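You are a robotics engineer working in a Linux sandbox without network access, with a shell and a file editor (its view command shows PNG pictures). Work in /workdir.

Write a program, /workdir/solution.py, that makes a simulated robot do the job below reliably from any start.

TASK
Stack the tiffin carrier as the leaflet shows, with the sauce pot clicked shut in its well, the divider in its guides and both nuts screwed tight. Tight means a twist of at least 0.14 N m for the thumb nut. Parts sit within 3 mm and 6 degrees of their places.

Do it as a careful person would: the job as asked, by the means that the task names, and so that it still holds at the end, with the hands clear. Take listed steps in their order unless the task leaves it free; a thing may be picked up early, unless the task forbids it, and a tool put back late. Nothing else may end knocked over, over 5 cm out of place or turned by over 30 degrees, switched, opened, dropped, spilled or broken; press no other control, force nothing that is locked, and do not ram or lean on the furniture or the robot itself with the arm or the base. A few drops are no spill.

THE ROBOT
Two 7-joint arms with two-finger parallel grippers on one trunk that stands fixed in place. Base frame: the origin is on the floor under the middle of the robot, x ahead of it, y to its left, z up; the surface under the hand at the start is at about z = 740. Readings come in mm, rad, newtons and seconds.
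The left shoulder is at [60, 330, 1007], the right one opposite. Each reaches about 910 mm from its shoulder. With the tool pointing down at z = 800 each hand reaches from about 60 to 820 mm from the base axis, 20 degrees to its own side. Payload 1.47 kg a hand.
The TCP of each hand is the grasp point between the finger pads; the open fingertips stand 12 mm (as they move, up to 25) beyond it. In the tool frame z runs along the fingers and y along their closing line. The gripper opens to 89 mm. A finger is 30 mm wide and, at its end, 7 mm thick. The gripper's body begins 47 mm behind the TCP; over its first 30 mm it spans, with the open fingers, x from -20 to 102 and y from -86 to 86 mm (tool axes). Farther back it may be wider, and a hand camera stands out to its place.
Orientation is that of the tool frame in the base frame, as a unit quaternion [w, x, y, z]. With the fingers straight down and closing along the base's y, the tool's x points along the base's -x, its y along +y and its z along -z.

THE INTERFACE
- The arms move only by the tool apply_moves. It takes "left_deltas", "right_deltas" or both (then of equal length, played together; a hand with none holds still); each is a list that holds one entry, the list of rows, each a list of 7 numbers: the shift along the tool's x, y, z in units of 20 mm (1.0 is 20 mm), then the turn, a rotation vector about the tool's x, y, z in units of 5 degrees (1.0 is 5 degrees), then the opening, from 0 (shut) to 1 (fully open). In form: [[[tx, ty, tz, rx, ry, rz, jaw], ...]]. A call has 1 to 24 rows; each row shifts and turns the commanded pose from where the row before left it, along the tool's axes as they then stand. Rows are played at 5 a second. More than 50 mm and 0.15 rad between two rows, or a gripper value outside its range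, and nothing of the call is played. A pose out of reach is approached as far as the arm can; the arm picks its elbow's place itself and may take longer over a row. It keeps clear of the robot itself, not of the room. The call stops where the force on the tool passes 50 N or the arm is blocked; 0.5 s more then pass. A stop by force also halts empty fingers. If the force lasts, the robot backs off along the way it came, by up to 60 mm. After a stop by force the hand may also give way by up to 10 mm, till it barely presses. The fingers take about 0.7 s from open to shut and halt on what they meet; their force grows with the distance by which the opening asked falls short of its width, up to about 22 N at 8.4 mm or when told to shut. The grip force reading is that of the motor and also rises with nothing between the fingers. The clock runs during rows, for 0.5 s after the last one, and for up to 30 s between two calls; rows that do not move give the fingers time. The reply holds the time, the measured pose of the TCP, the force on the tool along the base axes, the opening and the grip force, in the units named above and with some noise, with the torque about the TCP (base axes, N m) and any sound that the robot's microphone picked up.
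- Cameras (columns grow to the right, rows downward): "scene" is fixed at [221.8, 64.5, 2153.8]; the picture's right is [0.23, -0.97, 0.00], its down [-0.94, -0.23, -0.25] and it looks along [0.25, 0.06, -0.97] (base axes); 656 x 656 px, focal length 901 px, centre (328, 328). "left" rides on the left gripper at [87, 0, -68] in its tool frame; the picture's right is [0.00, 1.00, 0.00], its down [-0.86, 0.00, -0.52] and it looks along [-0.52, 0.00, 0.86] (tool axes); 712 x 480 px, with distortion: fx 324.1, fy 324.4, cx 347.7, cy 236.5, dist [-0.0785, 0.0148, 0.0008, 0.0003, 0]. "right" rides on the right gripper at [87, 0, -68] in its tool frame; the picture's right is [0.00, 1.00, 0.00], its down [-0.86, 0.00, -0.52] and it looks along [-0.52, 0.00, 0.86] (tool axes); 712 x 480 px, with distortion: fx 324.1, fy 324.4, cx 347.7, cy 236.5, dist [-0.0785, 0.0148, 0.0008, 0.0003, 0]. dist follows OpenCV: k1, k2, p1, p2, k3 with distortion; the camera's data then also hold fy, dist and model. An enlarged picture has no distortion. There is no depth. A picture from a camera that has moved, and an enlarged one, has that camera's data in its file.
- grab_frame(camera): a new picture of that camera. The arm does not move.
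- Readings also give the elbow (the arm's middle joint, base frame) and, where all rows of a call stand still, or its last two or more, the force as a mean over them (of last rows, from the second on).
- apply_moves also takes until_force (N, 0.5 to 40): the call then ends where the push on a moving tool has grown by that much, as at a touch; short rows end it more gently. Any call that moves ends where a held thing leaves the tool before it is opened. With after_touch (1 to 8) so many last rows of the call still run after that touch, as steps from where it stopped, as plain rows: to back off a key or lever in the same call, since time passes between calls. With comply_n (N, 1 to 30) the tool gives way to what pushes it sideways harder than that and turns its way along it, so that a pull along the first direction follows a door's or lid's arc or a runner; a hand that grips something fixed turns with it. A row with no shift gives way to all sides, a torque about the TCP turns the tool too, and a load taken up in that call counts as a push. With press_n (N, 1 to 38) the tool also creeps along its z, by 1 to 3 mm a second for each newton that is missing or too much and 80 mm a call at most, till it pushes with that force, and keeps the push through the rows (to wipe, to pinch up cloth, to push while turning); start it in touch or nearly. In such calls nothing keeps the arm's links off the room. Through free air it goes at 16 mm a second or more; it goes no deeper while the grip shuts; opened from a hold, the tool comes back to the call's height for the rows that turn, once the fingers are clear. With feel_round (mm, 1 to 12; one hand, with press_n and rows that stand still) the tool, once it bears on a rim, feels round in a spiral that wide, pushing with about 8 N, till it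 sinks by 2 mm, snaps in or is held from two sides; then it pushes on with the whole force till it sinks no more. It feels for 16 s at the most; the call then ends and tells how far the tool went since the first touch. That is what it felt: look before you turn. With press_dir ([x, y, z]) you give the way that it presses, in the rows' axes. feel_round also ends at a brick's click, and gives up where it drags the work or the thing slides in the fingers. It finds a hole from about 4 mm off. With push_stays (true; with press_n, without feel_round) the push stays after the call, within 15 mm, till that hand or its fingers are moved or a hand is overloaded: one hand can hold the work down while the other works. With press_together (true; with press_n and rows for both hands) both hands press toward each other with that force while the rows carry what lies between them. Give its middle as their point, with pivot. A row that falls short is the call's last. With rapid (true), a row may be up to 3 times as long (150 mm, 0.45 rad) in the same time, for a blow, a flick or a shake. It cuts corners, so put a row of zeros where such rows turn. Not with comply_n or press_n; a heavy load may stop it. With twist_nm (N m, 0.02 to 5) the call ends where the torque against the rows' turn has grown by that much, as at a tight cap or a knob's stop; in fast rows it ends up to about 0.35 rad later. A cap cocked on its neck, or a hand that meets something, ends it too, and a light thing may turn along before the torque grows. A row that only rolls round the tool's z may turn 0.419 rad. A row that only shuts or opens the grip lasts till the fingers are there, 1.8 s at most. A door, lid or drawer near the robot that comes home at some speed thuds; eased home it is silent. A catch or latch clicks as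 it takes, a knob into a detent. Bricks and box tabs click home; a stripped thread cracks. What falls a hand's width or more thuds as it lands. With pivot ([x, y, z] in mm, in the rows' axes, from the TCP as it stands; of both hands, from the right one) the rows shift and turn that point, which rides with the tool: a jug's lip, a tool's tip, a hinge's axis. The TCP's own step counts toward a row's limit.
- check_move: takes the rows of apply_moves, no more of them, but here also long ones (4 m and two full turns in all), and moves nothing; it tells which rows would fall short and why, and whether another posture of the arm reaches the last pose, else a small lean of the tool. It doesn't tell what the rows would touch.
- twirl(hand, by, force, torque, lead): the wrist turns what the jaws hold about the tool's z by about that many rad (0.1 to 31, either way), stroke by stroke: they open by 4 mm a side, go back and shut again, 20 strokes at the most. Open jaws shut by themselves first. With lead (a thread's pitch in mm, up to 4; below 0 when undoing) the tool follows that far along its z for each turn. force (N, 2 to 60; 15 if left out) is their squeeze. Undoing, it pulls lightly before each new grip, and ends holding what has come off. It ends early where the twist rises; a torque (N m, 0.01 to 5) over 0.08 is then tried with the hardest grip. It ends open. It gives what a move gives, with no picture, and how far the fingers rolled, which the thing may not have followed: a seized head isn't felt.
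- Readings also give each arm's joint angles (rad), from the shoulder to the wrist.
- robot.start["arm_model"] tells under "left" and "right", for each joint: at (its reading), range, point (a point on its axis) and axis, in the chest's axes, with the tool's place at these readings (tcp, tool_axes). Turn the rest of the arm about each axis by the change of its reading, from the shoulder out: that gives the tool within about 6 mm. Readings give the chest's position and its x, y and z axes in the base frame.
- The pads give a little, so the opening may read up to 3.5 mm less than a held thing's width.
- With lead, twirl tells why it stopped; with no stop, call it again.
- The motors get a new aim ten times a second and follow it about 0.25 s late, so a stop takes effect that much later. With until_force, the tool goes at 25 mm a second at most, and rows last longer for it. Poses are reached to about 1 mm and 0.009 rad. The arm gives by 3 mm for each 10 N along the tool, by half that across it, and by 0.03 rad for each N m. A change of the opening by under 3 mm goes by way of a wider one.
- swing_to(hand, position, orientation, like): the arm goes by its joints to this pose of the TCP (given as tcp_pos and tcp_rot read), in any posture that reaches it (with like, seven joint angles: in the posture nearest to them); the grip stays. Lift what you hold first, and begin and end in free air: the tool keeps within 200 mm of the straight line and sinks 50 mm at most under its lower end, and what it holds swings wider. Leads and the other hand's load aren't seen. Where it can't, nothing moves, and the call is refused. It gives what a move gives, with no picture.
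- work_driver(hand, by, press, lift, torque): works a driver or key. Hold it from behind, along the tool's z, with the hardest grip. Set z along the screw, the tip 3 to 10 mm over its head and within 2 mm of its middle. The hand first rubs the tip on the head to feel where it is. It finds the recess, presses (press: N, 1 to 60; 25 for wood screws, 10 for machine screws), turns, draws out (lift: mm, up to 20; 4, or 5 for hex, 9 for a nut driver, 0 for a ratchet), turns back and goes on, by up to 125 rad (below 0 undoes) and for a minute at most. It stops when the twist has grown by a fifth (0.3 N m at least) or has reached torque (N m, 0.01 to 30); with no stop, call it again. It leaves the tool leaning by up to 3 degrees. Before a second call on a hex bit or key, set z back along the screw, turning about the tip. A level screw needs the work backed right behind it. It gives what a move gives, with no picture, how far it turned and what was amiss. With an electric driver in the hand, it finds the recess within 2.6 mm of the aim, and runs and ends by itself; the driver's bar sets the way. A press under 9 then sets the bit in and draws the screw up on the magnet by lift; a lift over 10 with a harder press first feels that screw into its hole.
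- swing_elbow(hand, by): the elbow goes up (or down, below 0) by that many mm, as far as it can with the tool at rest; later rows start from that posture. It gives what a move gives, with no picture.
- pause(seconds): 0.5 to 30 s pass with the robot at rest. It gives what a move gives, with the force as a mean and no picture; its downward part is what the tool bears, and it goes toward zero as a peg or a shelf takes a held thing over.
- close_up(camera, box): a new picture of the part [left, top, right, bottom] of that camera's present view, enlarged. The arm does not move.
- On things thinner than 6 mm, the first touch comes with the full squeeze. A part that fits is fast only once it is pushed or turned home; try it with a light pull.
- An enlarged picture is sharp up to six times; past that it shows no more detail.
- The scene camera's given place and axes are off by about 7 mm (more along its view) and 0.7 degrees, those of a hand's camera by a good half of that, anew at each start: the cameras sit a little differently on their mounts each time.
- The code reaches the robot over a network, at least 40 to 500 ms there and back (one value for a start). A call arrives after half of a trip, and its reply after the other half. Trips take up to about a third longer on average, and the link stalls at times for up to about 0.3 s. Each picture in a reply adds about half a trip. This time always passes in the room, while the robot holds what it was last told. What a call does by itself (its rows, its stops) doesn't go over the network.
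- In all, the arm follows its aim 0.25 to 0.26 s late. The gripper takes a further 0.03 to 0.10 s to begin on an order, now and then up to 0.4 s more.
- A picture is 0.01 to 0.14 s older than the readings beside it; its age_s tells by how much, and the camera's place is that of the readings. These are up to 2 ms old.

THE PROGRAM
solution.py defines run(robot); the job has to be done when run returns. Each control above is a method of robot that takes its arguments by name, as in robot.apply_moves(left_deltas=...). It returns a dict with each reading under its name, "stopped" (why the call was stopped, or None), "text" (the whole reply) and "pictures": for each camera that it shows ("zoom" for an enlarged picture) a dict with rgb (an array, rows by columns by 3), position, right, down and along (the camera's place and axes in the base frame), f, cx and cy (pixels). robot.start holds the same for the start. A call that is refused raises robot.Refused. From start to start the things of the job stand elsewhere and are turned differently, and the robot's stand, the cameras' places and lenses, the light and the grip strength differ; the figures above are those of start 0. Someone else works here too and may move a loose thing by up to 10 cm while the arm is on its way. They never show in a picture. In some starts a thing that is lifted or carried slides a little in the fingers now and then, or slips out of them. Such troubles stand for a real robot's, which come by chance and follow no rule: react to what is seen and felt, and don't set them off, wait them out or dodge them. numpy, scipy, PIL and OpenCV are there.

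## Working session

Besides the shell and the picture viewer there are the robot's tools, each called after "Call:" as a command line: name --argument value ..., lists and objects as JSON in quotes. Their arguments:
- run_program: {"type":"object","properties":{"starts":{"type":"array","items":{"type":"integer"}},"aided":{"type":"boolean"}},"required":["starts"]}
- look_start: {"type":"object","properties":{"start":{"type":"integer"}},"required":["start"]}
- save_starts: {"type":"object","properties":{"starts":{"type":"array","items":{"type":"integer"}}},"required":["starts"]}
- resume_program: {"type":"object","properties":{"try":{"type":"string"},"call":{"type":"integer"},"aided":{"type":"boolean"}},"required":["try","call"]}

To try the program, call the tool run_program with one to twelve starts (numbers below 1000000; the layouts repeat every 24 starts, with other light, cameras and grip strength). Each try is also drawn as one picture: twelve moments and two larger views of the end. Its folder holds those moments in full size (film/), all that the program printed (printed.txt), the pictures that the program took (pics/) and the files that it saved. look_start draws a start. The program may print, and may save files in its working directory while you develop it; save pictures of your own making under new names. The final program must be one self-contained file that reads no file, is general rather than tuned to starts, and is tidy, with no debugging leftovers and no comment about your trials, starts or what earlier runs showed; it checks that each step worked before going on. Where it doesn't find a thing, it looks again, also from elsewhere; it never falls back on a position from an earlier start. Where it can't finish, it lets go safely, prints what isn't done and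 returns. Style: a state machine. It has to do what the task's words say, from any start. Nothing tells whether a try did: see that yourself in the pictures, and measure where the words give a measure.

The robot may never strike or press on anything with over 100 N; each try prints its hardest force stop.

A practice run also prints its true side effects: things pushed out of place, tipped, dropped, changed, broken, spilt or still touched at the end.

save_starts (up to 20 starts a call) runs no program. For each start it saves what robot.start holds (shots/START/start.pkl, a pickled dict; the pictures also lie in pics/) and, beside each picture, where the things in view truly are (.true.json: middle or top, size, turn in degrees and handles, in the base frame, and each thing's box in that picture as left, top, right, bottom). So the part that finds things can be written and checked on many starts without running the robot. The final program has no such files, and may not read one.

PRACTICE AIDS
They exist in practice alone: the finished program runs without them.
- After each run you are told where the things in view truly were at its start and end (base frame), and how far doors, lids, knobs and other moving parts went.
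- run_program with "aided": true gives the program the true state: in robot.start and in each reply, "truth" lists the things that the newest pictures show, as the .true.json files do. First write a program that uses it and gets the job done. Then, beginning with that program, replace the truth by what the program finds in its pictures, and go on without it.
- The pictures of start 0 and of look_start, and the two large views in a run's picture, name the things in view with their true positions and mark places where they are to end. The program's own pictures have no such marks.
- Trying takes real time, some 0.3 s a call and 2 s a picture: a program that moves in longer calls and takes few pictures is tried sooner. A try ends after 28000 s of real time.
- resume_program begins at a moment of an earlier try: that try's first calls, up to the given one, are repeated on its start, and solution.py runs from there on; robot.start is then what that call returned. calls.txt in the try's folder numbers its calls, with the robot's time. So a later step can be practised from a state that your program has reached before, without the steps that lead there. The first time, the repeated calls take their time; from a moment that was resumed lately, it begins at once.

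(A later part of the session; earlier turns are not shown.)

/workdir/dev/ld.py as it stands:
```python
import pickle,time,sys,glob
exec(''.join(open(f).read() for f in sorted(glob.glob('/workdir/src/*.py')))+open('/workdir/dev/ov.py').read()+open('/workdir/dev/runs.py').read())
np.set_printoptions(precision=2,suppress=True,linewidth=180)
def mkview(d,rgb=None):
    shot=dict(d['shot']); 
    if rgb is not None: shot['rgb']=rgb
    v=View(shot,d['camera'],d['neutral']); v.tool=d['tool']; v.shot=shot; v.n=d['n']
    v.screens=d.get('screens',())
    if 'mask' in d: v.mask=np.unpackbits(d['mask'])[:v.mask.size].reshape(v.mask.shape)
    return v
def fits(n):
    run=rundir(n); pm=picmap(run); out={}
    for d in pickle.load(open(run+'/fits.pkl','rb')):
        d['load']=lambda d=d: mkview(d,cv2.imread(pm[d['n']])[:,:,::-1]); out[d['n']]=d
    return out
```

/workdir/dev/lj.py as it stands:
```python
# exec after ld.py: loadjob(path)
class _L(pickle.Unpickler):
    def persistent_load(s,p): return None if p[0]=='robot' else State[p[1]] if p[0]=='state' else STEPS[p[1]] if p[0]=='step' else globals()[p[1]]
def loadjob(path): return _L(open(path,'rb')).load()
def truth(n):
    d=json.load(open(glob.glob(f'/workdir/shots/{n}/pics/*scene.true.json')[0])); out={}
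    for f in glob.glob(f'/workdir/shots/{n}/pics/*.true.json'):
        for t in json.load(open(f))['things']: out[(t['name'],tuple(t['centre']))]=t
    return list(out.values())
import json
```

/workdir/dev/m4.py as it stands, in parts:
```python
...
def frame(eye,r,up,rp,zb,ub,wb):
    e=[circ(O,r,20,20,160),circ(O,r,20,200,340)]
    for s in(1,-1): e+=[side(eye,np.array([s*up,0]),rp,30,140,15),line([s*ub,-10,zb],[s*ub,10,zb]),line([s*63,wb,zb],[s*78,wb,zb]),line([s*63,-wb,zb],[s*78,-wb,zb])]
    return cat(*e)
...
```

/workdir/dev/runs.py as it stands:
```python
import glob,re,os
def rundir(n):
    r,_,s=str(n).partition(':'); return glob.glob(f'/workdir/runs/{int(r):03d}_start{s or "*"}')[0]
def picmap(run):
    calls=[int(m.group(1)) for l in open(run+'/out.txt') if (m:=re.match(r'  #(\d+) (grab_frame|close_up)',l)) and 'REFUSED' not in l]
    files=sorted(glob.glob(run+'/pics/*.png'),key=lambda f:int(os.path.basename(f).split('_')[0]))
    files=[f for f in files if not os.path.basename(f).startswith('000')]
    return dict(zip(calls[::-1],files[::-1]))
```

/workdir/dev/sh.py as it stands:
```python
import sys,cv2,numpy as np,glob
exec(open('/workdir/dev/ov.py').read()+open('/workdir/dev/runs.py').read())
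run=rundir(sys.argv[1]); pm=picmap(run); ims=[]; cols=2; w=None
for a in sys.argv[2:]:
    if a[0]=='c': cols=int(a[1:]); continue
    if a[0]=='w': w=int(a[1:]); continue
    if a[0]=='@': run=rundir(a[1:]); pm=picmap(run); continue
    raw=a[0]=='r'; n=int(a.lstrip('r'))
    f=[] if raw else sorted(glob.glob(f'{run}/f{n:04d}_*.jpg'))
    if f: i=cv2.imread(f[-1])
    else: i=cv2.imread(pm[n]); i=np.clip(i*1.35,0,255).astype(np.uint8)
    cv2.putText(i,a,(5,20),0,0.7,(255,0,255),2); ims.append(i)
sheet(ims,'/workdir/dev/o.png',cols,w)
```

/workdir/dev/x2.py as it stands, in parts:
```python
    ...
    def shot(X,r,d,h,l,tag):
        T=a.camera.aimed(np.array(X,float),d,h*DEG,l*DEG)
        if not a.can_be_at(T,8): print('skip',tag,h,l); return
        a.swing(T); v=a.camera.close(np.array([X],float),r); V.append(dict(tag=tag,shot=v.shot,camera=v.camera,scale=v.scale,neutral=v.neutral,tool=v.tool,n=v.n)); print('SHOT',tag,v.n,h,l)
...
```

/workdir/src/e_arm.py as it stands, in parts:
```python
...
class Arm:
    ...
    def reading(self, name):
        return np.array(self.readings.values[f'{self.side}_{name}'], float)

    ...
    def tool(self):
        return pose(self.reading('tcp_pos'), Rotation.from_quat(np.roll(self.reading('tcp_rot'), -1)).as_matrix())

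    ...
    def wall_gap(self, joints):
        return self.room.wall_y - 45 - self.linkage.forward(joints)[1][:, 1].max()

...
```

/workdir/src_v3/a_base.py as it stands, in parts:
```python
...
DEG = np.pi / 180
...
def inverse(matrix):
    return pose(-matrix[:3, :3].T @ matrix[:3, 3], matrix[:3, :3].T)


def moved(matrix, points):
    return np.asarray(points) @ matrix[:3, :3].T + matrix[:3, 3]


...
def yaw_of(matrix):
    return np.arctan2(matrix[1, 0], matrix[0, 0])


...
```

Call:
run_program --starts '[23,19]'

```text
start 23: the program ran to its end; ended at 63 s after 39 calls; force stops 0; side effects: none; picture: runs/018_start23/film.png
truly, at the start (base frame, mm): tiffin frame middle [639.0, 145.0, 832.0], turned 92.0 degrees; green tiffin tin middle [515.0, 366.0, 762.0], turned -47.0 degrees; yellow tiffin tin middle [711.0, 359.0, 762.0], turned -91.0 degrees; pink tiffin tin middle [565.0, -56.0, 762.0], turned -87.0 degrees; divider middle [763.0, 167.0, 761.0], turned -65.0 degrees; sauce pot middle [474.0, 97.0, 752.0], turned -19.0 degrees; tiffin lid middle [717.0, -44.0, 752.0], turned -61.0 degrees; tiffin handle middle [721.0, -172.0, 761.0], turned 176.0 degrees; sauce pot stopper middle [417.0, 205.0, 747.0], turned -12.0 degrees; thumb nut middle [367.0, 93.0, 748.0], turned -33.0 degrees; thumb nut middle [529.0, 229.0, 748.0], turned -136.0 degrees; pink hood middle [560.0, -255.0, 763.0], turned -90.0 degrees
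truly, at the end (base frame, mm): tiffin frame middle [639.0, 145.0, 832.0], turned 92.0 degrees; green tiffin tin middle [515.0, 366.0, 762.0], turned -47.0 degrees; yellow tiffin tin middle [711.0, 359.0, 762.0], turned -91.0 degrees; pink tiffin tin middle [565.0, -56.0, 762.0], turned -87.0 degrees; divider middle [763.0, 167.0, 761.0], turned -65.0 degrees; sauce pot middle [474.0, 97.0, 752.0], turned -19.0 degrees; tiffin lid middle [717.0, -44.0, 752.0], turned -61.0 degrees; tiffin handle middle [721.0, -172.0, 761.0], turned 176.0 degrees; sauce pot stopper middle [417.0, 205.0, 747.0], turned -12.0 degrees; thumb nut middle [367.0, 93.0, 748.0], turned -33.0 degrees; divider holder middle [763.0, 167.0, 748.0], turned -65.0 degrees; pink baby bottle middle [560.0, -425.0, 796.0], turned -90.0 degrees; leaflet middle [945.0, 239.0, 873.0], turned -97.0 degrees; pink hood middle [560.0, -255.0, 763.0], turned -90.0 degrees; teal hood middle [645.0, -255.0, 763.0], turned -90.0 degrees; yellow hood middle [730.0, -255.0, 763.0], turned -90.0 degrees
64(0.0)), (np.float64(3.3249160596850638e-15), np.float64(54.3), np.float64(3.141592653589793)), (np.float64(-9.97474817905519e-15), np.float64(-54.3), np.float64(3.141592653589793)), (np.float64(-9.97474817905519e-15), np.float64(-54.3), np.float64(6.283185307179586))), margin=9.0),), round=False)

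start 19: the program ran to its end; ended at 349 s after 109 calls; force stops 0; side effects: none; picture: runs/018_start19/film.png
truly, at the start (base frame, mm): tiffin frame middle [613.0, 256.0, 832.0], turned -88.0 degrees; green tiffin tin middle [403.0, 377.0, 762.0], turned -136.0 degrees; yellow tiffin tin middle [746.0, 465.0, 762.0], turned -8.0 degrees; pink tiffin tin middle [571.0, 37.0, 762.0], turned -83.0 degrees; divider middle [755.0, 250.0, 761.0], turned -114.0 degrees; sauce pot middle [405.0, 220.0, 752.0], turned 159.0 degrees; tiffin lid middle [729.0, 56.0, 752.0], turned 86.0 degrees; tiffin handle middle [785.0, -63.0, 761.0], turned 8.0 degrees; sauce pot stopper middle [584.0, 418.0, 747.0], turned -175.0 degrees; thumb nut middle [751.0, 331.0, 748.0], turned 62.0 degrees; thumb nut middle [512.0, 241.0, 748.0], turned -142.0 degrees; pink hood middle [560.0, -155.0, 763.0], turned -90.0 degrees; teal hood middle [645.0, -155.0, 763.0], turned -90.0 degrees; pink collar middle [560.0, -240.0, 749.0], turned -90.0 degrees; yellow hood middle [730.0, -155.0, 763.0], turned -90.0 degrees; teal collar middle [645.0, -240.0, 749.0], turned -90.0 degrees
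truly, at the end (base frame, mm): tiffin frame middle [595.0, 258.0, 832.0], turned -109.0 degrees; green tiffin tin middle [395.0, 383.0, 762.0], turned -137.0 degrees; yellow tiffin tin middle [768.0, 469.0, 762.0], turned 3.0 degrees; pink tiffin tin middle [571.0, 37.0, 762.0], turned -83.0 degrees; divider middle [748.0, 196.0, 761.0], turned -79.0 degrees; sauce pot middle [405.0, 220.0, 752.0], turned 159.0 degrees; tiffin lid middle [729.0, 56.0, 752.0], turned 86.0 degrees; tiffin handle middle [785.0, -63.0, 761.0], turned 8.0 degrees; sauce pot stopper middle [777.0, 326.0, 747.0], turned -57.0 degrees; thumb nut middle [617.0, 324.0, 908.0], turned 124.0 degrees; thumb nut middle [448.0, 341.0, 749.0], turned -12.0 degrees; divider holder middle [749.0, 194.0, 748.0], turned -78.0 degrees; leaflet middle [959.0, 240.0, 873.0], turned -90.0 degrees; blue powder pot middle [560.0, -630.0, 761.0], turned -90.0 degrees
lf.stacked else spot(view, kind)
                                ^^^^^^^^^^^^
  File "solution.py", line 1639, in top_tin
    return [place for kind, place in self.stacked if kind in TINS][-1]
           ~~~~~~~~~~~~~~~~~~~~~~~~~~~~~~~~~~~~~~~~~~~~~~~~~~~~~~~^^^^
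IndexError: list index out of range
```

```bash
cd /workdir && sed -n '/state_enter/,$p' runs/018_start19/out.txt | cut -c1-400 | head -70; tail -12 runs/018_start23/out.txt | cut -c1-200
```

```text
== state_enter step 0 call 86 real 191
  #87 132s apply2 l [609.8, 325.6, 963.2] w25.0 F[-0.6, -0.7, 0.2] M[0.01, 0.02, 0.01]  
  #88 134s pause l [609.9, 325.4, 963.4] w25.0 F[-0.07, 0.04, -0.22] M[0.0, 0.01, -0.01]  
  #89 close_up [260, 257, 440, 379]
 FIT read_hold nut_edges #89 at [609.96 325.24 931.88] yaw 167.2 tilt 0.1 moved [-0.21 -0.07 -0.14] [ 0.04 -0.09 -0.  ] agree 1.00
 FIT read_hold nut_edges #89 at [609.96 325.24 931.88] yaw 167.2 tilt 0.1 moved [-0.21 -0.07 -0.14] [ 0.04 -0.09 -0.  ] agree 1.00
  #90 135s apply1 l [609.7, 325.5, 959.1] w25.0 F[0.1, -0.2, -1.7] M[0.03, -0.01, 0.02]  
  #91 138s apply11 l [609.2, 325.1, 948.4] w25.0 F[0.7, 0.7, -0.5] M[-0.03, -0.03, 0.01] {'until_force': 5.0, 'comply_n': 2} 
   height 17.9 tilt 0.1 (ease_down)
  #92 139s pause l [609.2, 325.1, 948.5] w25.0 F[0.04, -0.28, -0.36] M[-0.02, 0.02, -0.05]  
  #93 close_up [260, 257, 440, 379]
 FIT read_hold nut_edges #93 at [609.29 324.94 917.01] yaw 167.2 tilt 0.1 moved [-0.17 -0.07 -0.12] [ 0.06 -0.07 -0.  ] agree 1.00
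 FIT read_hold nut_edges #93 at [609.29 324.94 917.01] yaw 167.2 tilt 0.1 moved [-0.17 -0.07 -0.11] [ 0.06 -0.06 -0.  ] agree 1.00
   height 18.0 tilt 0.1 (state_enter)
  #94 143s apply16 l [609.8, 325.2, 937.2] w25.0 F[-0.3, 0.1, 0.8] M[-0.01, 0.0, 0.03] {'until_force': 5.0, 'comply_n': 2} stopped in row 15: TOUCH 
   height 6.7 tilt 0.1 (ease_down)
== state_screw step 0 call 94 real 214
   Q start [ 0.95  0.58 -1.17  1.73  0.56  1.22 -0.06] elbow [ 204.2  215.  1239.2] wall 207 yaw 18 tilt 0.1
[-3.05 -2.02 -3.05 -0.05 -3.05 -1.66 -3.05] [3.05 2.06 3.05 3.16 3.05 3.11 3.05]
  #95 205s twirl l [610.7, 324.9, 934.7] w37.9 F[-0.01, -0.11, 0.06] M[0.0, 0.01, -0.01] {'by': 25.0, 'force': 15, 'torque': 0.22, 'lead': 1.0} fingers rolled: 18.675 | strokes: 7
   Q 25 [-0.08  0.29  0.1   1.77 -0.02  1.07 -2.65] elbow [ 194.1  335.5 1273.9] wall 115 yaw -153 tilt 0.7
   TEXT ['t: 205.4', 'fingers rolled: 18.675', 'strokes: 7']
  #96 grab_frame 
  #97 274s twirl l [611.0, 325.6, 932.7] w37.6 F[0.25, -0.08, -0.01] M[0.01, -0.02, -0.02] {'by': 25.0, 'force': 15, 'torque': 0.22, 'lead': 1.0} fingers rolled: 18.85 | strokes: 7
   Q 25 [-0.24  0.31  0.28  1.76 -0.08  1.09 -2.62] elbow [ 198.8  350.5 1270.4] wall 103 yaw -154 tilt 0.6
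   TEXT ['t: 274.3', 'fingers rolled: 18.85', 'strokes: 7']
  #98 grab_frame 
  #99 337s twirl l [612.2, 322.2, 933.4] w37.6 F[0.11, 0.17, 0.0] M[-0.01, 0.03, 0.01] {'by': 25.0, 'force': 15, 'torque': 0.22, 'lead': 1.0} fingers rolled: 12.741 | strokes: 7
   Q 25 [-0.28  0.32  0.34  1.75 -0.12  1.1  -2.76] elbow [ 198.1  351.  1268.2] wall 99 yaw -163 tilt 0.3
   TEXT ['t: 336.9', 'fingers rolled: 12.741', 'strokes: 7']
  #100 grab_frame 
  #101 339s apply4 l [611.5, 323.2, 978.8] w37.6 F[-0.1, -0.3, 0.0] M[0.04, -0.02, 0.02]  
== state_find_carrier step 1 call 101 real 475
  #102 340s apply2 l [610.2, 325.1, 1025.0] w37.6 F[0.3, 0.0, -0.3] M[0.03, 0.02, -0.03]  
   miss [-1.3  1.9  0. ]
  #103 341s apply2 l [610.2, 325.3, 1024.7] w88.5 F[-0.25, 0.07, -0.01] M[0.02, -0.03, 0.0]  
   miss [-1.22  1.98 -0.3 ]
  #104 344s swing l [591.6, 292.1, 1025.1] w88.5 F[0.6, 0.2, -0.7] M[0.04, -0.01, -0.03]  
  #105 345s swing l [582.4, 275.5, 1024.2] w88.5 F[-0.8, -0.4, -0.8] M[-0.01, -0.03, 0.02]  
  #106 347s swing l [573.4, 258.8, 1025.6] w88.5 F[-0.3, -1.1, -0.4] M[0.0, -0.03, -0.02]  
  #107 348s apply1 l [572.8, 258.1, 1017.0] w88.5 F[0.5, 0.3, 0.3] M[-0.03, 0.02, -0.01]  
  #108 349s pause l [572.7, 258.4, 1017.0] w88.5 F[0.06, -0.17, 0.19] M[0.02, 0.0, -0.02]  
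  #109 grab_frame 
Traceback (most recent call last):
  File "solution.py", line 2136, in run
    (EXPERIMENT or Job.run)(job)
    ~~~~~~~~~~~~~~~~~~~~~~~^^^^^
  File "solution.py", line 1545, in run
    self.state = getattr(self, 'state_' + self.state.name.lower())()
                 ~~~~~~~~~~~~~~~~~~~~~~~~~~~~~~~~~~~~~~~~~~~~~~~~~^^
  File "solution.py", line 2093, in g
    try: return f(job)
                ~^^^^^
  File "solution.py", line 1796, in state_find_carrier
    self.set_frame(self.locate(FRAME, self.carrier_edges)[0])
                   ~~~~~~~~~~~^^^^^^^^^^^^^^^^^^^^^^^^^^^
  File "solution.py", line 1608, in locate
    for rough in sorted(self.sight(view, kind), key=lambda place: np.linalg.norm(place[:3, 3] - point)):
                        ~~~~~~~~~~^^^^^^^^^^^^
  File "solution.py", line 1591, in sight
    roughs = spot_carrier(view, self.top_tin[2, 3]) if kind is FRAME and self.stacked else spot(view, kind)
                                ^^^^^^^^^^^^
  File "solution.py", line 1639, in top_tin
    return [place for kind, place in self.stacked if kind in TINS][-1]
           ~~~~~~~~~~~~~~~~~~~~~~~~~~~~~~~~~~~~~~~~~~~~~~~~~~~~~~~^^^^
IndexError: list index out of range
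    job.left.calibrate_camera(job.locate(GREEN_TIN)[0]); job.right.camera.calibrated=True
                              ~~~~~~~~~~^^^^^^^^^^^
  File "solution.py", line 1618, in locate
    self.note_sighting(found, place[:3, 3])
    ~~~~~~~~~~~~~~~~~~^^^^^^^^^^^^^^^^^^^^^
  File "solution.py", line 1629, in note_sighting
    self.forget_sighting(kind, point)
    ~~~~~~~~~~~~~~~~~~~~^^^^^^^^^^^^^
  File "solution.py", line 1626, in forget_sighting
    self.sighted[kind] = [other for other in self.sighted[kind] if np.linalg.norm(other - point) > 30]
                                             ~~~~~~~~~~~~^^^^^^
KeyError: Kind(name='pink tin', colour='pink', edges=<function tin_edges at 0x7fb0ab2a3ba0>, bulk=((0, 57, 45), (-69.0, 15, 40), (69.0, 15, 40)), grips=(Grip(width=4.8, tips=24.0, spots=((np.float64(3
```

```bash
cd /workdir && ls runs/016_start23 | grep -v -E "^(f0|s[0-9]|room)"; cat runs/016_start23/printed.txt; python3 dev/sh.py 016:23 r672 r676 r680 r684 c2 w712
```

```text
calls.txt
film
film.png
fits.pkl
out.txt
pics
printed.txt
solution.py
track.pkl
pick the lid is no longer where it was
screw the nut does not come tight
Not done: the nut
```

View /workdir/dev/o.png

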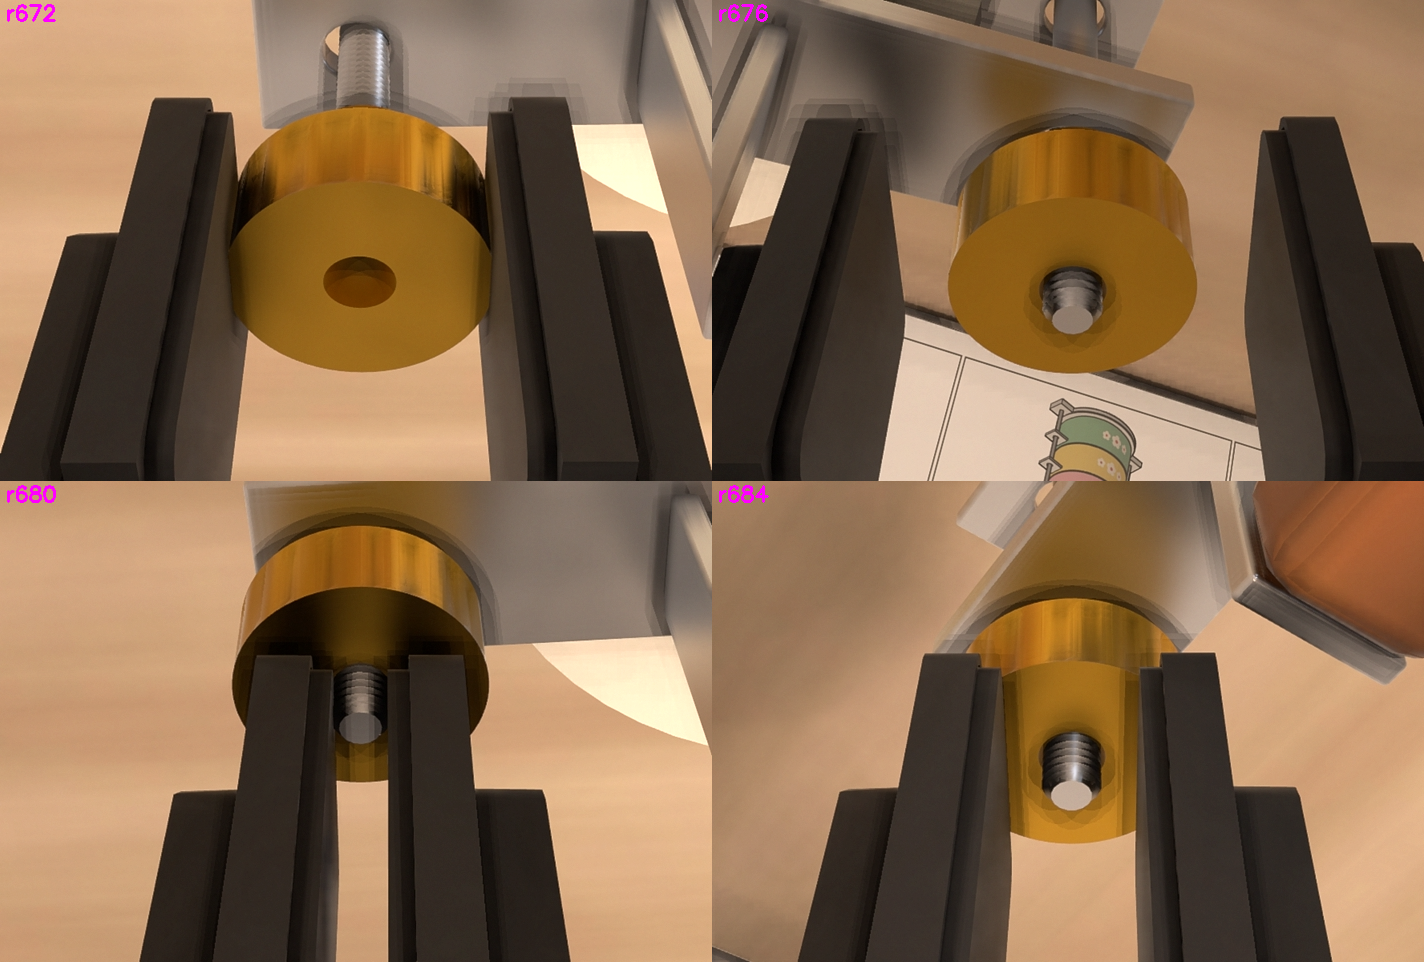

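```bash
cd /workdir && cat > dev/t19.py <<'E'
exec(open('dev/ld.py').read())
F=fits('016:23'); 
def back(v,px,x):
    ray=v.camera[:3,:3]@np.r_[(np.array(px)-v.centre)/v.focal,1]; T=inverse(v.tool); o=moved(T,v.eye); r=T[:3,:3]@ray
    return o+r*(x-o[0])/r[0]
v=F[676]['load'](); print(v.size,v.tool[:3,3],yaw_of(v.tool)/DEG)
for x in (15,13,10):
  for n,p in dict(tipout=(92,117),tipin=(150,117),padin=(163,132),shoulder=(17,249),shoulder_in=(57,249),r_tipout=(623,117),r_tipin=(570,117),r_pad=(554,132),r_sh=(694,243),r_sh_in=(653,243),r_low=(711,300)).items(): print(x,n,back(v,p,x))
im=np.ascontiguousarray(v.shot['rgb'][:,:,::-1]); im=np.clip(im.astype(float)*1.8,0,255).astype(np.uint8); cv2.imwrite('dev/o.png',cv2.resize(im,None,fx=2,fy=2))
E
python3 dev/t19.py
```

```text
[712 481] [638.  213.3 934.5] -160.18785982017732
15 tipout [ 15.   -26.75  23.57]
15 tipin [ 15.   -20.94  23.52]
15 padin [ 15.   -19.26  21.22]
15 shoulder [ 15.  -29.4   5.9]
15 shoulder_in [ 15.   -25.93   5.88]
15 r_tipout [15.   26.3  23.09]
15 r_tipin [15.   21.02 23.14]
15 r_pad [15.   19.13 20.88]
15 r_sh [15.   29.36  6.13]
15 r_sh_in [15.   25.8   6.16]
15 r_low [15.   29.26 -0.18]
13 tipout [ 13.   -27.55  25.98]
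13 tipin [ 13.   -21.58  25.93]
13 padin [ 13.   -19.86  23.57]
13 shoulder [ 13.   -30.28   7.83]
13 shoulder_in [ 13.   -26.71   7.8 ]
13 r_tipout [13.   26.95 25.49]
13 r_tipin [13.   21.52 25.54]
13 r_pad [13.   19.58 23.22]
13 r_sh [13.   30.09  8.07]
13 r_sh_in [13.   26.43  8.09]
13 r_low [13.   29.99  1.58]
10 tipout [ 10.   -28.75  29.6 ]
10 tipin [ 10.   -22.54  29.55]
10 padin [ 10.   -20.75  27.09]
10 shoulder [ 10.   -31.59  10.73]
10 shoulder_in [ 10.   -27.88  10.7 ]
10 r_tipout [10.   27.92 29.09]
10 r_tipin [10.   22.28 29.14]
10 r_pad [10.   20.26 26.73]
10 r_sh [10.   31.19 10.97]
10 r_sh_in [10.   27.39 11.  ]
10 r_low [10.   31.08  4.23]
```

View /workdir/dev/o.png

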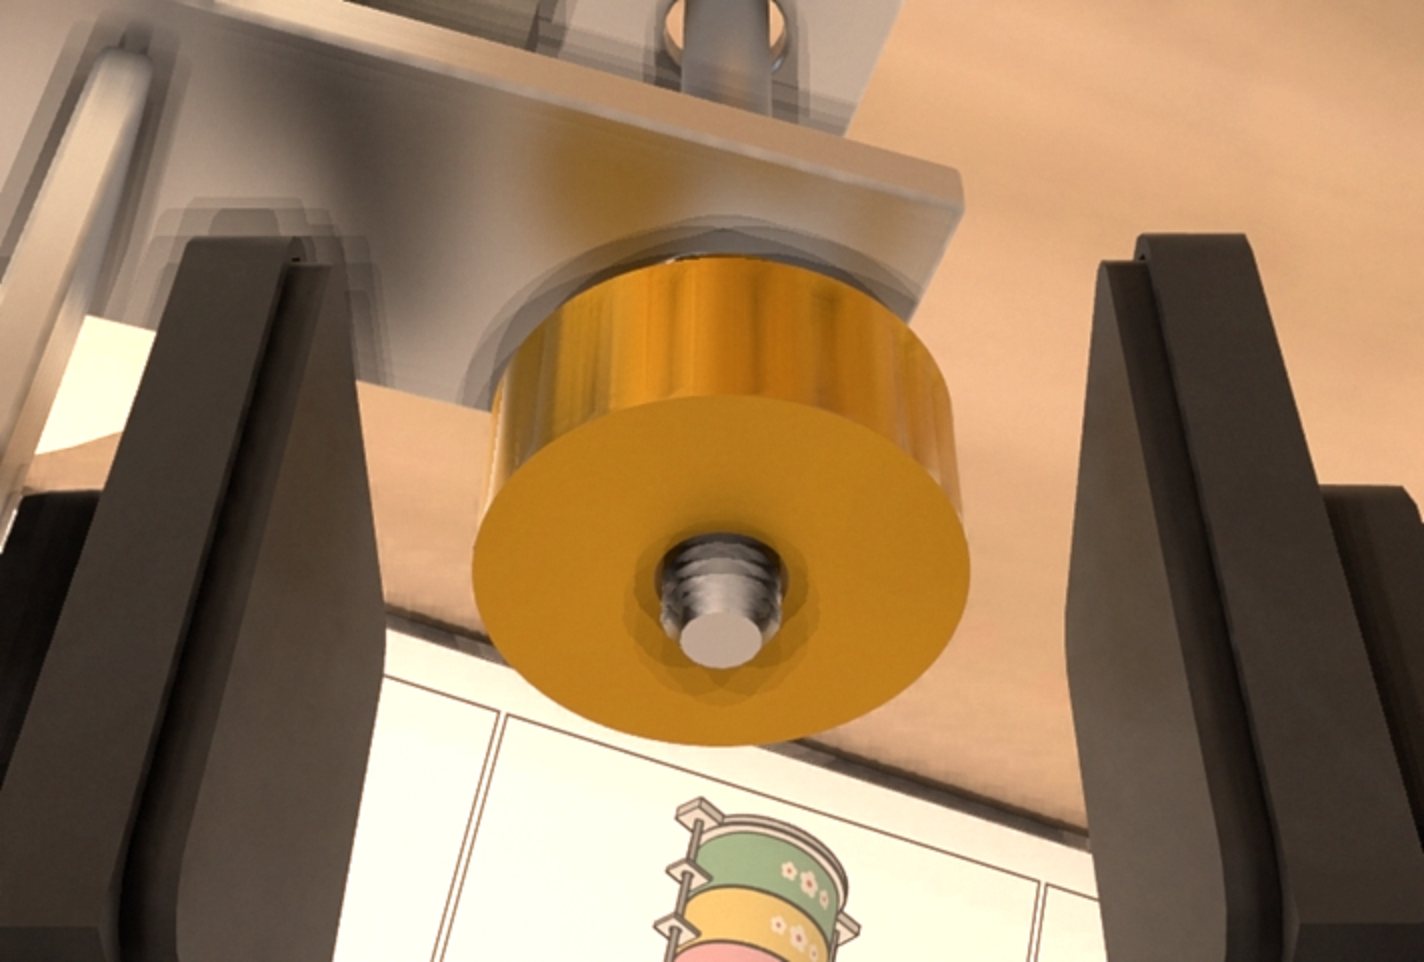

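```bash
cd /workdir && cat > dev/t20.py <<'E'
exec(open('dev/ld.py').read()); exec(open('dev/lj.py').read())
for run in sorted(glob.glob('runs/01[56]_*')):
    t=open(run+'/out.txt').read(); out=[]
    for m in re.finditer(r'== state_(find_carrier|finish) step (9|10) call (\d+)',t):
        try: job=loadjob(f'{run}/s{m[3]}.pkl')
        except Exception as e: out.append(str(e)[:30]); continue
        a=job.left; q=a.reading('joint angles'); out.append(f"{a.tool[:2,3].round()} el {a.reading('elbow').round()} q7 {q[6]:.2f} gap {a.wall_gap(q):.0f}")
    f=sorted(glob.glob(run+'/s*.pkl'),key=os.path.getmtime)[-1]
    try: job=loadjob(f); print(run[5:],'wall',job.room.wall_y,'frame',job.frame[:2,3].round(),round(yaw_of(job.frame)/DEG),' | '.join(out))
    except Exception as e: print(run,e)
E
python3 dev/t20.py
```

```text
015_start1 wall 492.0 frame [641. 178.] 82 [632. 110.] el [ 248.  298. 1237.] q7 -1.91 gap 60 | [651. 246.] el [ 232.  329. 1250.] q7 -1.75 gap 19
015_start10 wall 492.0 frame [641. 173.] 95 
015_start13 wall 604.0 frame [571. 202.] -1 
015_start14 wall 500.0 frame [610. 136.] 87 
015_start16 wall 504.0 frame [644. 137.] 82 
015_start17 wall 496.0 frame [621. 127.] 119 [653.  67.] el [ 263.  247. 1208.] q7 0.10 gap 116 | [587. 188.] el [ 184.  312. 1277.] q7 -1.67 gap 41
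015_start3 wall 496.0 frame [617. 144.] 77 
015_start4 wall 600.0 frame [637. 221.] 97 
015_start6 wall 492.0 frame [593. 154.] 88 [590.  84.] el [ 223.  287. 1251.] q7 -1.53 gap 72 | [589.  83.] el [ 220.  287. 1256.] q7 -1.53 gap 74 | [589.  83.] el [ 220.  287. 1256.] q7 -1.53 gap 74 | [589.  83.] el [ 220.  287. 1256.] q7 -1.53 gap 74 | [589.  83.] el [ 220.  287. 1256.] q7 -1.53 gap 74 | [589.  83.] el [ 220.  287. 1256.] q7 -1.53 gap 74 | [589.  83.] el [ 220.  287. 1256.] q7 -1.53 gap 74 | [589.  83.] el [ 220.  287. 1256.] q7 -1.53 gap 74 | [589.  83.] el [ 220.  287. 1256.] q7 -1.53 gap 74 | [589.  83.] el [ 220.  287. 1256.] q7 -1.53 gap 74
015_start7 wall 544.0 frame [620. 236.] 89 [620. 168.] el [ 212.  292. 1260.] q7 0.09 gap 112 | [626. 304.] el [ 204.  339. 1270.] q7 -1.67 gap 62
015_start8 wall 488.0 frame [648. 151.] 86 
015_start9 wall 500.0 frame [576. 162.] 78 
016_start18 wall 496.0 frame [614. 144.] 84 [606.  76.] el [ 235.  289. 1247.] q7 -1.65 gap 78 | [623. 213.] el [ 213.  299. 1262.] q7 0.18 gap 53
016_start19 wall 596.0 frame [612. 255.] 91 [614. 186.] el [ 206.  316. 1268.] q7 -1.74 gap 139 | [608. 325.] el [ 182.  338. 1276.] q7 -1.84 gap 111
016_start20 wall 496.0 frame [644. 114.] 85 [636.  46.] el [ 268.  267. 1210.] q7 -1.78 gap 101 | [648. 184.] el [ 242.  318. 1244.] q7 -1.80 gap 40
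016_start21 wall 496.0 frame [583. 132.] 90 [584.  62.] el [ 222.  291. 1253.] q7 -1.78 gap 79 | [584. 200.] el [ 174.  306. 1278.] q7 0.14 gap 49
016_start22 wall 492.0 frame [591. 160.] 90 [593.  92.] el [ 220.  293. 1258.] q7 -1.53 gap 65 | [590. 228.] el [ 178.  322. 1279.] q7 -1.81 gap 28
016_start23 wall 496.0 frame [639. 144.] 90 [641.  74.] el [ 264.  278. 1215.] q7 -1.81 gap 88 | [645. 208.] el [ 243.  337. 1240.] q7 -3.02 gap 22
016_start28 wall 596.0 frame [636. 219.] 96 [644. 151.] el [ 245.  305. 1241.] q7 -1.63 gap 155 | [628. 287.] el [ 208.  336. 1266.] q7 -1.79 gap 115
016_start33 wall 496.0 frame [575. 163.] 77 [561.  95.] el [ 186.  283. 1275.] q7 0.08 gap 79 | [590. 230.] el [ 176.  307. 1282.] q7 0.21 gap 43
016_start34 wall 492.0 frame [640. 171.] 94 [648. 102.] el [ 263.  284. 1218.] q7 -1.67 gap 73 | [636. 239.] el [ 220.  328. 1258.] q7 -1.82 gap 20
016_start37 wall 600.0 frame [572. 206.] -1 
016_start40 wall 496.0 frame [667. 137.] 66 
016_start8 wall 488.0 frame [632. 152.] 85 [628.  86.] el [ 250.  289. 1233.] q7 -1.67 gap 68 | [637. 222.] el [ 225.  324. 1256.] q7 -1.84 gap 21
```

```bash
cd /workdir && for f in runs/01[56]_*/out.txt; do awk -v f=$(basename $(dirname $f)) '/state_screw/{printf "%s h0=%s ", f, h} /height/{h=$2} /twirl/{t=($0~/asked/)} /FIT find_nut/{gsub(/[][]/," "); printf "%s%s ", $8, t?"* \n":""}' $f; done; grep twirl runs/014_start12/out.txt | cut -c1-330
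```

```text
015_start1 h0=-0.31302462126802766 902.86 900.25 899.81* 
 015_start1 h0=height 902.93 900.32 899.91* 
 015_start17 h0=0.0008838984216481549 902.84 899.75 899.86* 
 015_start17 h0=height 902.82 900.26 899.83* 
 015_start6 h0=-0.6396189084379102 902.58 900.02 899.68* 
 015_start7 h0=1.2389374483869915 903.55 900.19 900.22* 
 015_start7 h0=height 903.24 900.36 900.37* 
 016_start18 h0=6.8 902.97 900.39 899.78* 
 016_start18 h0=6.3 902.75 900.11 900.08* 
 016_start19 h0=6.7 903.01 900.45 899.65* 
 016_start19 h0=6.7 903.03 900.24 899.91* 
 016_start20 h0=6.8 903.11 900.61 899.83* 
 016_start20 h0=6.6 902.99 900.01* 
 016_start21 h0=6.7 902.75 900.01 899.57* 
 016_start21 h0=6.7 902.72 899.6 899.76* 
 016_start22 h0=6.7 902.64 900.32 899.54* 
 016_start22 h0=6.6 902.63 900.27 899.74* 
 016_start23 h0=6.7 902.61 900.09 899.78* 
 016_start23 h0=6.8 902.64 897.06 901.37 901.34 016_start23 h0=6.8 016_start28 h0=6.7 902.39 899.61* 
 016_start28 h0=6.4 902.35 900.01 899.52* 
 016_start33 h0=6.8 902.71 900.25 899.71* 
 016_start33 h0=6.7 902.81 900.01 899.57* 
 016_start34 h0=6.7 902.63 900.06 899.68* 
 016_start34 h0=6.9 902.78 900.13 899.58* 
 016_start8 h0=6.1 902.85 900.33 900.07* 
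 016_start8 h0=5.8 902.82 900.18 899.87* 
   #781 1178s twirl l [635.0, 56.1, 952.1] w0.0 F[0.13, -0.01, -0.08] M[0.01, 0.03, 0.02] {'by': 6.3, 'force': 15, 'torque': 0.2, 'lead': 1.0} heard: thud | fingers rolled: 2.793 | strokes: 2 | stopped: the grip shut on nothing
  #836 1278s twirl l [634.7, 53.1, 937.5] w37.4 F[0.16, -0.08, 0.04] M[-0.01, -0.04, -0.01] {'by': 6.3, 'force': 15, 'torque': 0.2, 'lead': 1.0} fingers rolled: 6.301 | strokes: 4
  #840 1329s twirl l [633.5, 53.1, 936.4] w37.4 F[-0.03, 0.14, 0.03] M[0.0, -0.04, 0.01] {'by': 12.6, 'force': 15, 'torque': 0.2, 'lead': 1.0} fingers rolled: 12.601 | strokes: 6
  #844 1401s twirl l [632.0, 51.7, 934.1] w37.4 F[0.18, 0.14, 0.01] M[0.01, 0.02, 0.0] {'by': 25, 'force': 15, 'torque': 0.2, 'lead': 1.0} fingers rolled: 17.837 | strokes: 8 | stopped: the twist at the wrist rose to the torque asked for
  #895 1488s twirl l [604.5, 190.1, 950.6] w0.2 F[-0.14, -0.05, -0.07] M[0.0, 0.02, 0.02] {'by': 6.3, 'force': 15, 'torque': 0.2, 'lead': 1.0} heard: thud | fingers rolled: 3.142 | strokes: 2 | stopped: the grip shut on nothing
```

```bash
cd /workdir && cat dev/ed.py dev/fake.py dev/t17.py
```

```text
def sub(f,a,b,n=1):
    f={'a':'a_base','b':'b_parts','c':'c_vision','d':'d_room','e':'e_arm','f':'f_plan','g':'g_job'}.get(f,f); f=f if '/' in f else f'/workdir/src/{f}.py'
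    s=open(f).read(); assert s.count(a)==n,(f,a,s.count(a)); open(f,'w').write(s.replace(a,b))
def between_marks(f,a,b,new):
    f={'a':'a_base','b':'b_parts','c':'c_vision','d':'d_room','e':'e_arm','f':'f_plan','g':'g_job'}.get(f,f); f=f if '/' in f else f'/workdir/src/{f}.py'
    s=open(f).read(); assert s.count(a)==1,(a,s.count(a)); i=s.index(a); j=s.index(b,i+1) if b else len(s); open(f,'w').write(s[:i]+new+s[j:])
"""Kinematic stand-in: ideal arm, truth instead of vision. python3 dev/fake.py [starts]"""
exec(open('/workdir/dev/ld.py').read()+open('/workdir/dev/lj.py').read())
import io,contextlib,traceback
NAMES={'tiffin frame':FRAME,'green tiffin tin':GREEN_TIN,'yellow tiffin tin':YELLOW_TIN,'pink tiffin tin':PINK_TIN,'divider':DIVIDER,'sauce pot':POT,'sauce pot stopper':STOPPER,'tiffin lid':LID,'tiffin handle':HANDLE,'thumb nut':NUT}
class Refused(Exception): pass
class Fake:
    Refused=Refused
    def __init__(s,n,jitter=0):
        s.start=pickle.load(open(f'/workdir/shots/{n}/start.pkl','rb')); s.v=dict(s.start); s.v['text']=''; s.v['stopped']=None; s.t=0; s.calls=0; s.pics=0; s.held=None; s.notes=[]
        s.things=[]
        for t in truth(n):
            k=NAMES.get(t['name']) or Kind(t['name'],'',None,((0,25,t['size'][2]),) if 'holder' not in t['name'] else ((-20,24,16),(20,24,16)))
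            s.things.append([k,level_pose([*t['centre'][:2],t['foot_top_z'][0]],t['yaw']*DEG)])
        s.small=np.zeros((8,8,3),np.uint8)
    def arm(s,side): return s.job.left if side=='left' else s.job.right
    def put(s,side,T,q):
        s.v=dict(s.v); s.v[side+'_tcp_pos']=T[:3,3]; s.v[side+'_tcp_rot']=np.roll(Rotation.from_matrix(T[:3,:3]).as_quat(),1); s.v[side+'_joint angles']=q; s.v['stopped']=None
        if s.held: s.held[0][1]=T@s.held[1]
    def pause(s,seconds): s.t+=seconds+.6; s.calls+=1; s.v=dict(s.v,stopped=None); return s.v
    def swing_to(s,hand,position,orientation,like):
        s.t+=4; s.calls+=1; s.put(hand,pose(position,Rotation.from_quat(np.roll(orientation,-1)).as_matrix()),np.array(like)); return s.v
    def twirl(s,**k): s.t+=160; s.v=dict(s.v); s.v['left_width']=37; s.held=None; s.v['stopped']='torque asked'; s.job.find_nut=lambda h:s.job.seat; return s.v
    def apply_moves(s,left_deltas=None,right_deltas=None,until_force=None,**k):
        side='left' if left_deltas else 'right'; a=s.arm(side); T=a.tool; q=a.reading('joint angles'); s.calls+=1; s.t+=.8; stop=None
        for r in (left_deltas or right_deltas)[0]:
            s.t+=.2; T=T@pose(np.array(r[:3])*20,turn(np.array(r[3:6])*5*DEG))
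            assert np.linalg.norm(r[:3])*20<=50 and np.linalg.norm(r[3:6])*5*DEG<=.15
            if until_force and s.held:
                floor=s.job.seat[2,3]+THREAD_RUN*(s.held[0][0] is NUT) if s.job.state in(State.ENTER,State.SEAT,State.SCREW) else TABLE_Z
                z=(T@s.held[1])[2,3]
                if z<floor: T=raised(T,floor-z); stop='touch'; break
            if np.any(r[:6]):
                p=a.posture(T)
                if p is None: s.notes.append(f'unreachable row {s.job.state.name} {s.job.step.kind.name} {T[:3,3].round()} stretch {a.linkage.stretch(T):.0f}')
                else: q=p
        s.put(side,T,q); w=r[6]*89
        if w==0 and not s.held and s.job.state is State.PICK:
            th=min((t for t in s.things if t[0] is s.job.step.kind),key=lambda t:np.linalg.norm(t[1][:3,3]-T[:3,3])); th[1]=th[1]@s.job.pick.tip; s.held=(th,inverse(T)@th[1],s.job.pick.grip.width)
        if w>0: s.held=None
        s.v[side+'_width']=s.held[2] if s.held else w; s.v['stopped']=stop; return s.v
    def grab_frame(s,camera): s.pics+=1; return {'pictures':{camera:s.start['pictures'][camera]}}
    def close_up(s,camera,box): s.pics+=1; return {'pictures':{'zoom':s.start['pictures'][camera]}}
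_table=Room._table
def fake_table(room,view):
    if R.job.state is State.SURVEY and R.calls==0: return _table(room,view)
    c=room.cells; seen=view.shows(c); free=(c[...,1]<room.wall_y)&~((c[...,0]>850)&(c[...,1]>-20))
    for k,P in R.things:
        if R.held and R.held[0][1] is P: continue
        for x,r,top in k.bulk:
            for z in np.linspace(0,top,max(2,int(top/10))):
                m=moved(P,[x,0,z]); sc=(view.eye[2]-TABLE_Z)/(view.eye[2]-m[2]); free&=np.linalg.norm(c-(view.eye+sc*(m-view.eye)),axis=-1)>sc*r
    return seen,seen&free
Room._table=fake_table
def spot(view,kind): return [P for k,P in R.things if k is kind and P[2,3]<746 and view.shows(moved(P,[[0,0,10]]),20)[0]]
def spot_carrier(view,top): return spot(view,FRAME)
def fit(views,edges,guess,*a): return guess,1.0
def calibrate(views,tin): R.notes.append(f'cal{len(views)}') if len(views)<6 else 0; return 1.0
def tin_colour(view,place,least=0): return min((t for t in R.things if t[0] in TINS),key=lambda t:np.linalg.norm(t[1][:3,3]-place[:3,3]))[0]
View.share=lambda *a:0.0
def clarity(*a): return 1.0
def go(n,mod=None):
    global R
    R=Fake(n)
    if mod: mod(R)
    job=R.job=Job(R); log=[]
    sp=Job.state_pick
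    def pick():
        p=job.pick; T=job.place@p.on_part; lean=round(np.arccos(-p.on_part[2,2])/DEG)
        if p.relayed or lean or p.room_at(job.place)<8: log.append(f"{job.step.kind.name}:{p.arm.side[0]}{lean}"+(f"s{tilt_of(p.tip)/DEG:.0f}" if tilt_of(p.tip) else '')+('R' if p.relayed else '')+f"g{p.room_at(job.place):.0f}")
        return sp(job)
    job.state_pick=pick
    out=io.StringIO(); t=time.process_time()
    with contextlib.redirect_stdout(out):
        try: job.run()
        except Exception: print('X:',traceback.format_exc())
    bad=[l for l in out.getvalue().splitlines() if not l.startswith(('height','entered','slid','nut height'))]
    print(n,f'done {len(job.stacked)} t{R.t:.0f} calls {R.calls} pics {R.pics} cpu {time.process_time()-t:.0f}',' '.join(log)); 
    for l in list(dict.fromkeys(bad))[:14]+list(dict.fromkeys(R.notes))[:4]: print('      ',l)
    sys.stdout.flush()
if __name__=='__main__':
    for n in map(int,sys.argv[1:]): go(n)
exec(open('dev/ld.py').read()); exec(open('dev/lj.py').read())
import re
def states(run,name):
    return [(int(m.group(1)),f'{run}/s{m.group(2)}.pkl') for m in re.finditer(rf'== state_{name} step (\d+) call (\d+)',open(run+'/out.txt').read())]
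if __name__=='__main__':
  for run in sorted(glob.glob('runs/016_*')):
    out=[]; seen=set()
    for k,f in states(run,'align'):
        if k in seen: continue
        seen.add(k); job=loadjob(f); arm=job.left; edges,guide=job.guide(); top=over_posts(best_seat(arm,job.step,guide),arm.load)
        t=time.time(); tool=lookout(arm,top,edges,guide); t=time.time()-t
        view=arm.past_load(View(arm.camera.shot,tool@arm.camera.mount,tool=tool,opening=arm.width))
        P=edge_points(edges,guide,view.eye); s=view.shows(P,12); d=(inverse(top)@tool)
        sh=f'{s[:len(s)//2].mean():.1f}/{s[len(s)//2:].mean():.1f}' if job.step.guide is FRAME and job.step.kind is not NUT else f'{s.mean():.1f}'
        out.append(f'{job.step.kind.name[:4]}({d[0,3]:.0f},{d[1,3]:.0f},{yaw_of(d)/DEG:.0f}){sh}'.replace('-0,','0,').replace('-0)','0)'))
    print(run[-2:],' '.join(out),f'{t:.1f}s')
```

```bash
cd /workdir && cat > dev/t21.py <<'E'
import re,glob,sys,collections,numpy as np
D=collections.defaultdict(list)
for f in sorted(sum((glob.glob(f'/workdir/runs/{int(r):03d}_*/out.txt') for r in sys.argv[1:]),[])):
    st=''
    for l in open(f):
        if l.startswith('== '): st=l.split()[1][6:]; k=l.split()[3]
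        m=re.match(r' FIT (\w+) (\w+) #(\d+).*agree ([\d.]+)',l)
        if m and m[1]!='fit_roughly': D[(st,m[1],m[2]+(k if m[2] in('carrier_edges','posts') else ''))].append((float(m[4]),f.split('/')[-2][2:].replace('_start',':')+'#'+m[3]))
for k,v in sorted(D.items()):
    v.sort(); print(*k,len(v),'med',v[len(v)//2][0],' '.join(f'{a:.2f}@{w}' for a,w in v[:4] if a<0.8))
E
python3 dev/t21.py 16
```

```text
align read_hold handle_edges 20 med 0.92 
align read_hold lid_edges 20 med 0.8 0.77@6:19#446 0.77@6:23#492 0.79@6:19#446 0.79@6:23#492
align read_hold nut_edges 40 med 1.0 
align read_hold pot_edges 22 med 1.0 
align read_hold stopper_edges 22 med 0.97 
align read_hold tin_edges 82 med 0.93 0.40@6:40#406 0.69@6:40#406
align state_align posts0 11 med 0.91 
align state_align posts3 11 med 0.91 0.79@6:18#269 0.79@6:34#255
align state_align posts5 19 med 0.86 0.71@6:40#774 0.78@6:40#423
align state_align posts7 10 med 0.93 
align state_align posts8 10 med 1.0 
align state_align posts9 10 med 1.0 
align state_align pot_edges 11 med 0.98 
align state_align tin_edges 62 med 0.83 0.27@6:40#707 0.32@6:40#606 0.32@6:40#674 0.32@6:40#774
calibrate measure tin_edges 36 med 0.94 0.07@6:28#30 0.22@6:28#72 0.52@6:8#25 0.54@6:34#24
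check measure divider_edges 11 med 0.98 
check measure handle_edges 10 med 0.94 
check measure lid_edges 10 med 0.91 
check measure pot_edges 11 med 0.91 
check measure stopper_edges 11 med 0.88 
check measure tin_edges 32 med 0.95 
enter read_hold handle_edges 40 med 0.95 0.78@6:19#525 0.79@6:8#563 0.79@6:8#563
enter read_hold lid_edges 20 med 0.98 
enter read_hold nut_edges 80 med 1.0 
enter read_hold pot_edges 22 med 0.99 
enter read_hold stopper_edges 22 med 0.98 
enter read_hold tin_edges 164 med 0.91 0.74@6:33#305 0.74@6:40#433 0.76@6:40#433 0.76@6:40#778
find_carrier measure carrier_edges0 12 med 0.75 0.70@6:20#93 0.71@6:23#125 0.71@6:40#101 0.73@6:34#100
find_carrier measure carrier_edges3 1 med 0.81 
find_carrier measure carrier_edges4 1 med 0.74 0.74@6:40#329
find_carrier measure carrier_edges5 1 med 0.65 0.65@6:33#406
find_carrier measure carrier_edges6 4 med 0.66 0.64@6:8#456 0.65@6:23#464 0.66@6:8#423
find_carrier measure carrier_edges7 1 med 0.72 0.72@6:22#461
find_carrier measure carrier_edges9 15 med 0.56 0.30@6:22#610 0.47@6:8#631 0.50@6:8#642 0.51@6:22#603
find_part measure divider_edges 12 med 0.91 0.59@6:40#310 0.59@6:40#345 0.73@6:8#303
find_part measure handle_edges 21 med 0.96 
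find_part measure lid_edges 19 med 1.0 
find_part measure nut_edges 24 med 1.0 
find_part measure pot_edges 11 med 1.0 
find_part measure stopper_edges 12 med 0.72 0.72@6:18#208 0.72@6:19#206 0.72@6:20#192 0.72@6:21#233
find_part measure tin_edges 41 med 0.97 0.38@6:20#230 0.79@6:23#362
give_up read_hold tin_edges 2 med 0.96 
pick measure divider_edges 12 med 0.84 0.61@6:40#316 0.71@6:40#351 0.73@6:8#309 0.75@6:34#293
pick measure handle_edges 21 med 0.88 0.79@6:22#517
pick measure lid_edges 19 med 0.9 0.07@6:23#456
pick measure nut_edges 24 med 1.0 
pick measure pot_edges 11 med 0.98 
pick measure stopper_edges 12 med 0.88 
pick measure tin_edges 40 med 0.97 0.05@6:28#315 0.66@6:33#390 0.71@6:33#433
pick read_hold divider_edges 11 med 0.77 0.50@6:40#356 0.67@6:28#406 0.70@6:20#310 0.70@6:22#315
pick read_hold handle_edges 21 med 0.95 
pick read_hold lid_edges 18 med 0.86 
pick read_hold nut_edges 24 med 1.0 
pick read_hold pot_edges 11 med 0.99 
pick read_hold stopper_edges 12 med 0.97 
pick read_hold tin_edges 38 med 0.97 
pick take_hold divider_edges 12 med 0.77 0.37@6:40#321 0.47@6:40#356 0.67@6:28#406 0.73@6:20#310
pick take_hold handle_edges 21 med 0.89 0.72@6:23#531 0.72@6:8#552
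pick take_hold lid_edges 18 med 0.82 0.69@6:33#531 0.72@6:34#387 0.75@6:8#409 0.75@6:8#478
pick take_hold nut_edges 24 med 1.0 
pick take_hold pot_edges 11 med 0.93 
pick take_hold stopper_edges 12 med 0.91 
pick take_hold tin_edges 38 med 0.96 0.71@6:28#350 0.74@6:18#352 0.75@6:33#395 0.76@6:28#450
screw find_nut nut_edges 59 med 0.98 0.75@6:23#680
seat read_hold handle_edges 20 med 0.92 
seat read_hold lid_edges 20 med 0.92 
seat read_hold pot_edges 24 med 0.89 0.73@6:21#220 0.78@6:23#217
seat read_hold stopper_edges 22 med 0.98 
seat read_hold tin_edges 126 med 0.94 0.78@6:40#688 0.78@6:40#688 0.79@6:40#692 0.79@6:40#725
set_down read_hold handle_edges 20 med 0.91 
set_down read_hold lid_edges 10 med 0.9 
set_down read_hold nut_edges 8 med 1.0 
set_down read_hold stopper_edges 2 med 0.93 
set_down read_hold tin_edges 8 med 0.97 
survey measure frame_edges 12 med 0.72 0.53@6:8#19 0.57@6:34#18 0.62@6:28#19 0.65@6:20#18
```

```bash
cd /workdir && python3 dev/sh.py 016:22 603 610 @016:8 631 456 @016:23 640 125 c2 w712
```

```text
(no output)
```

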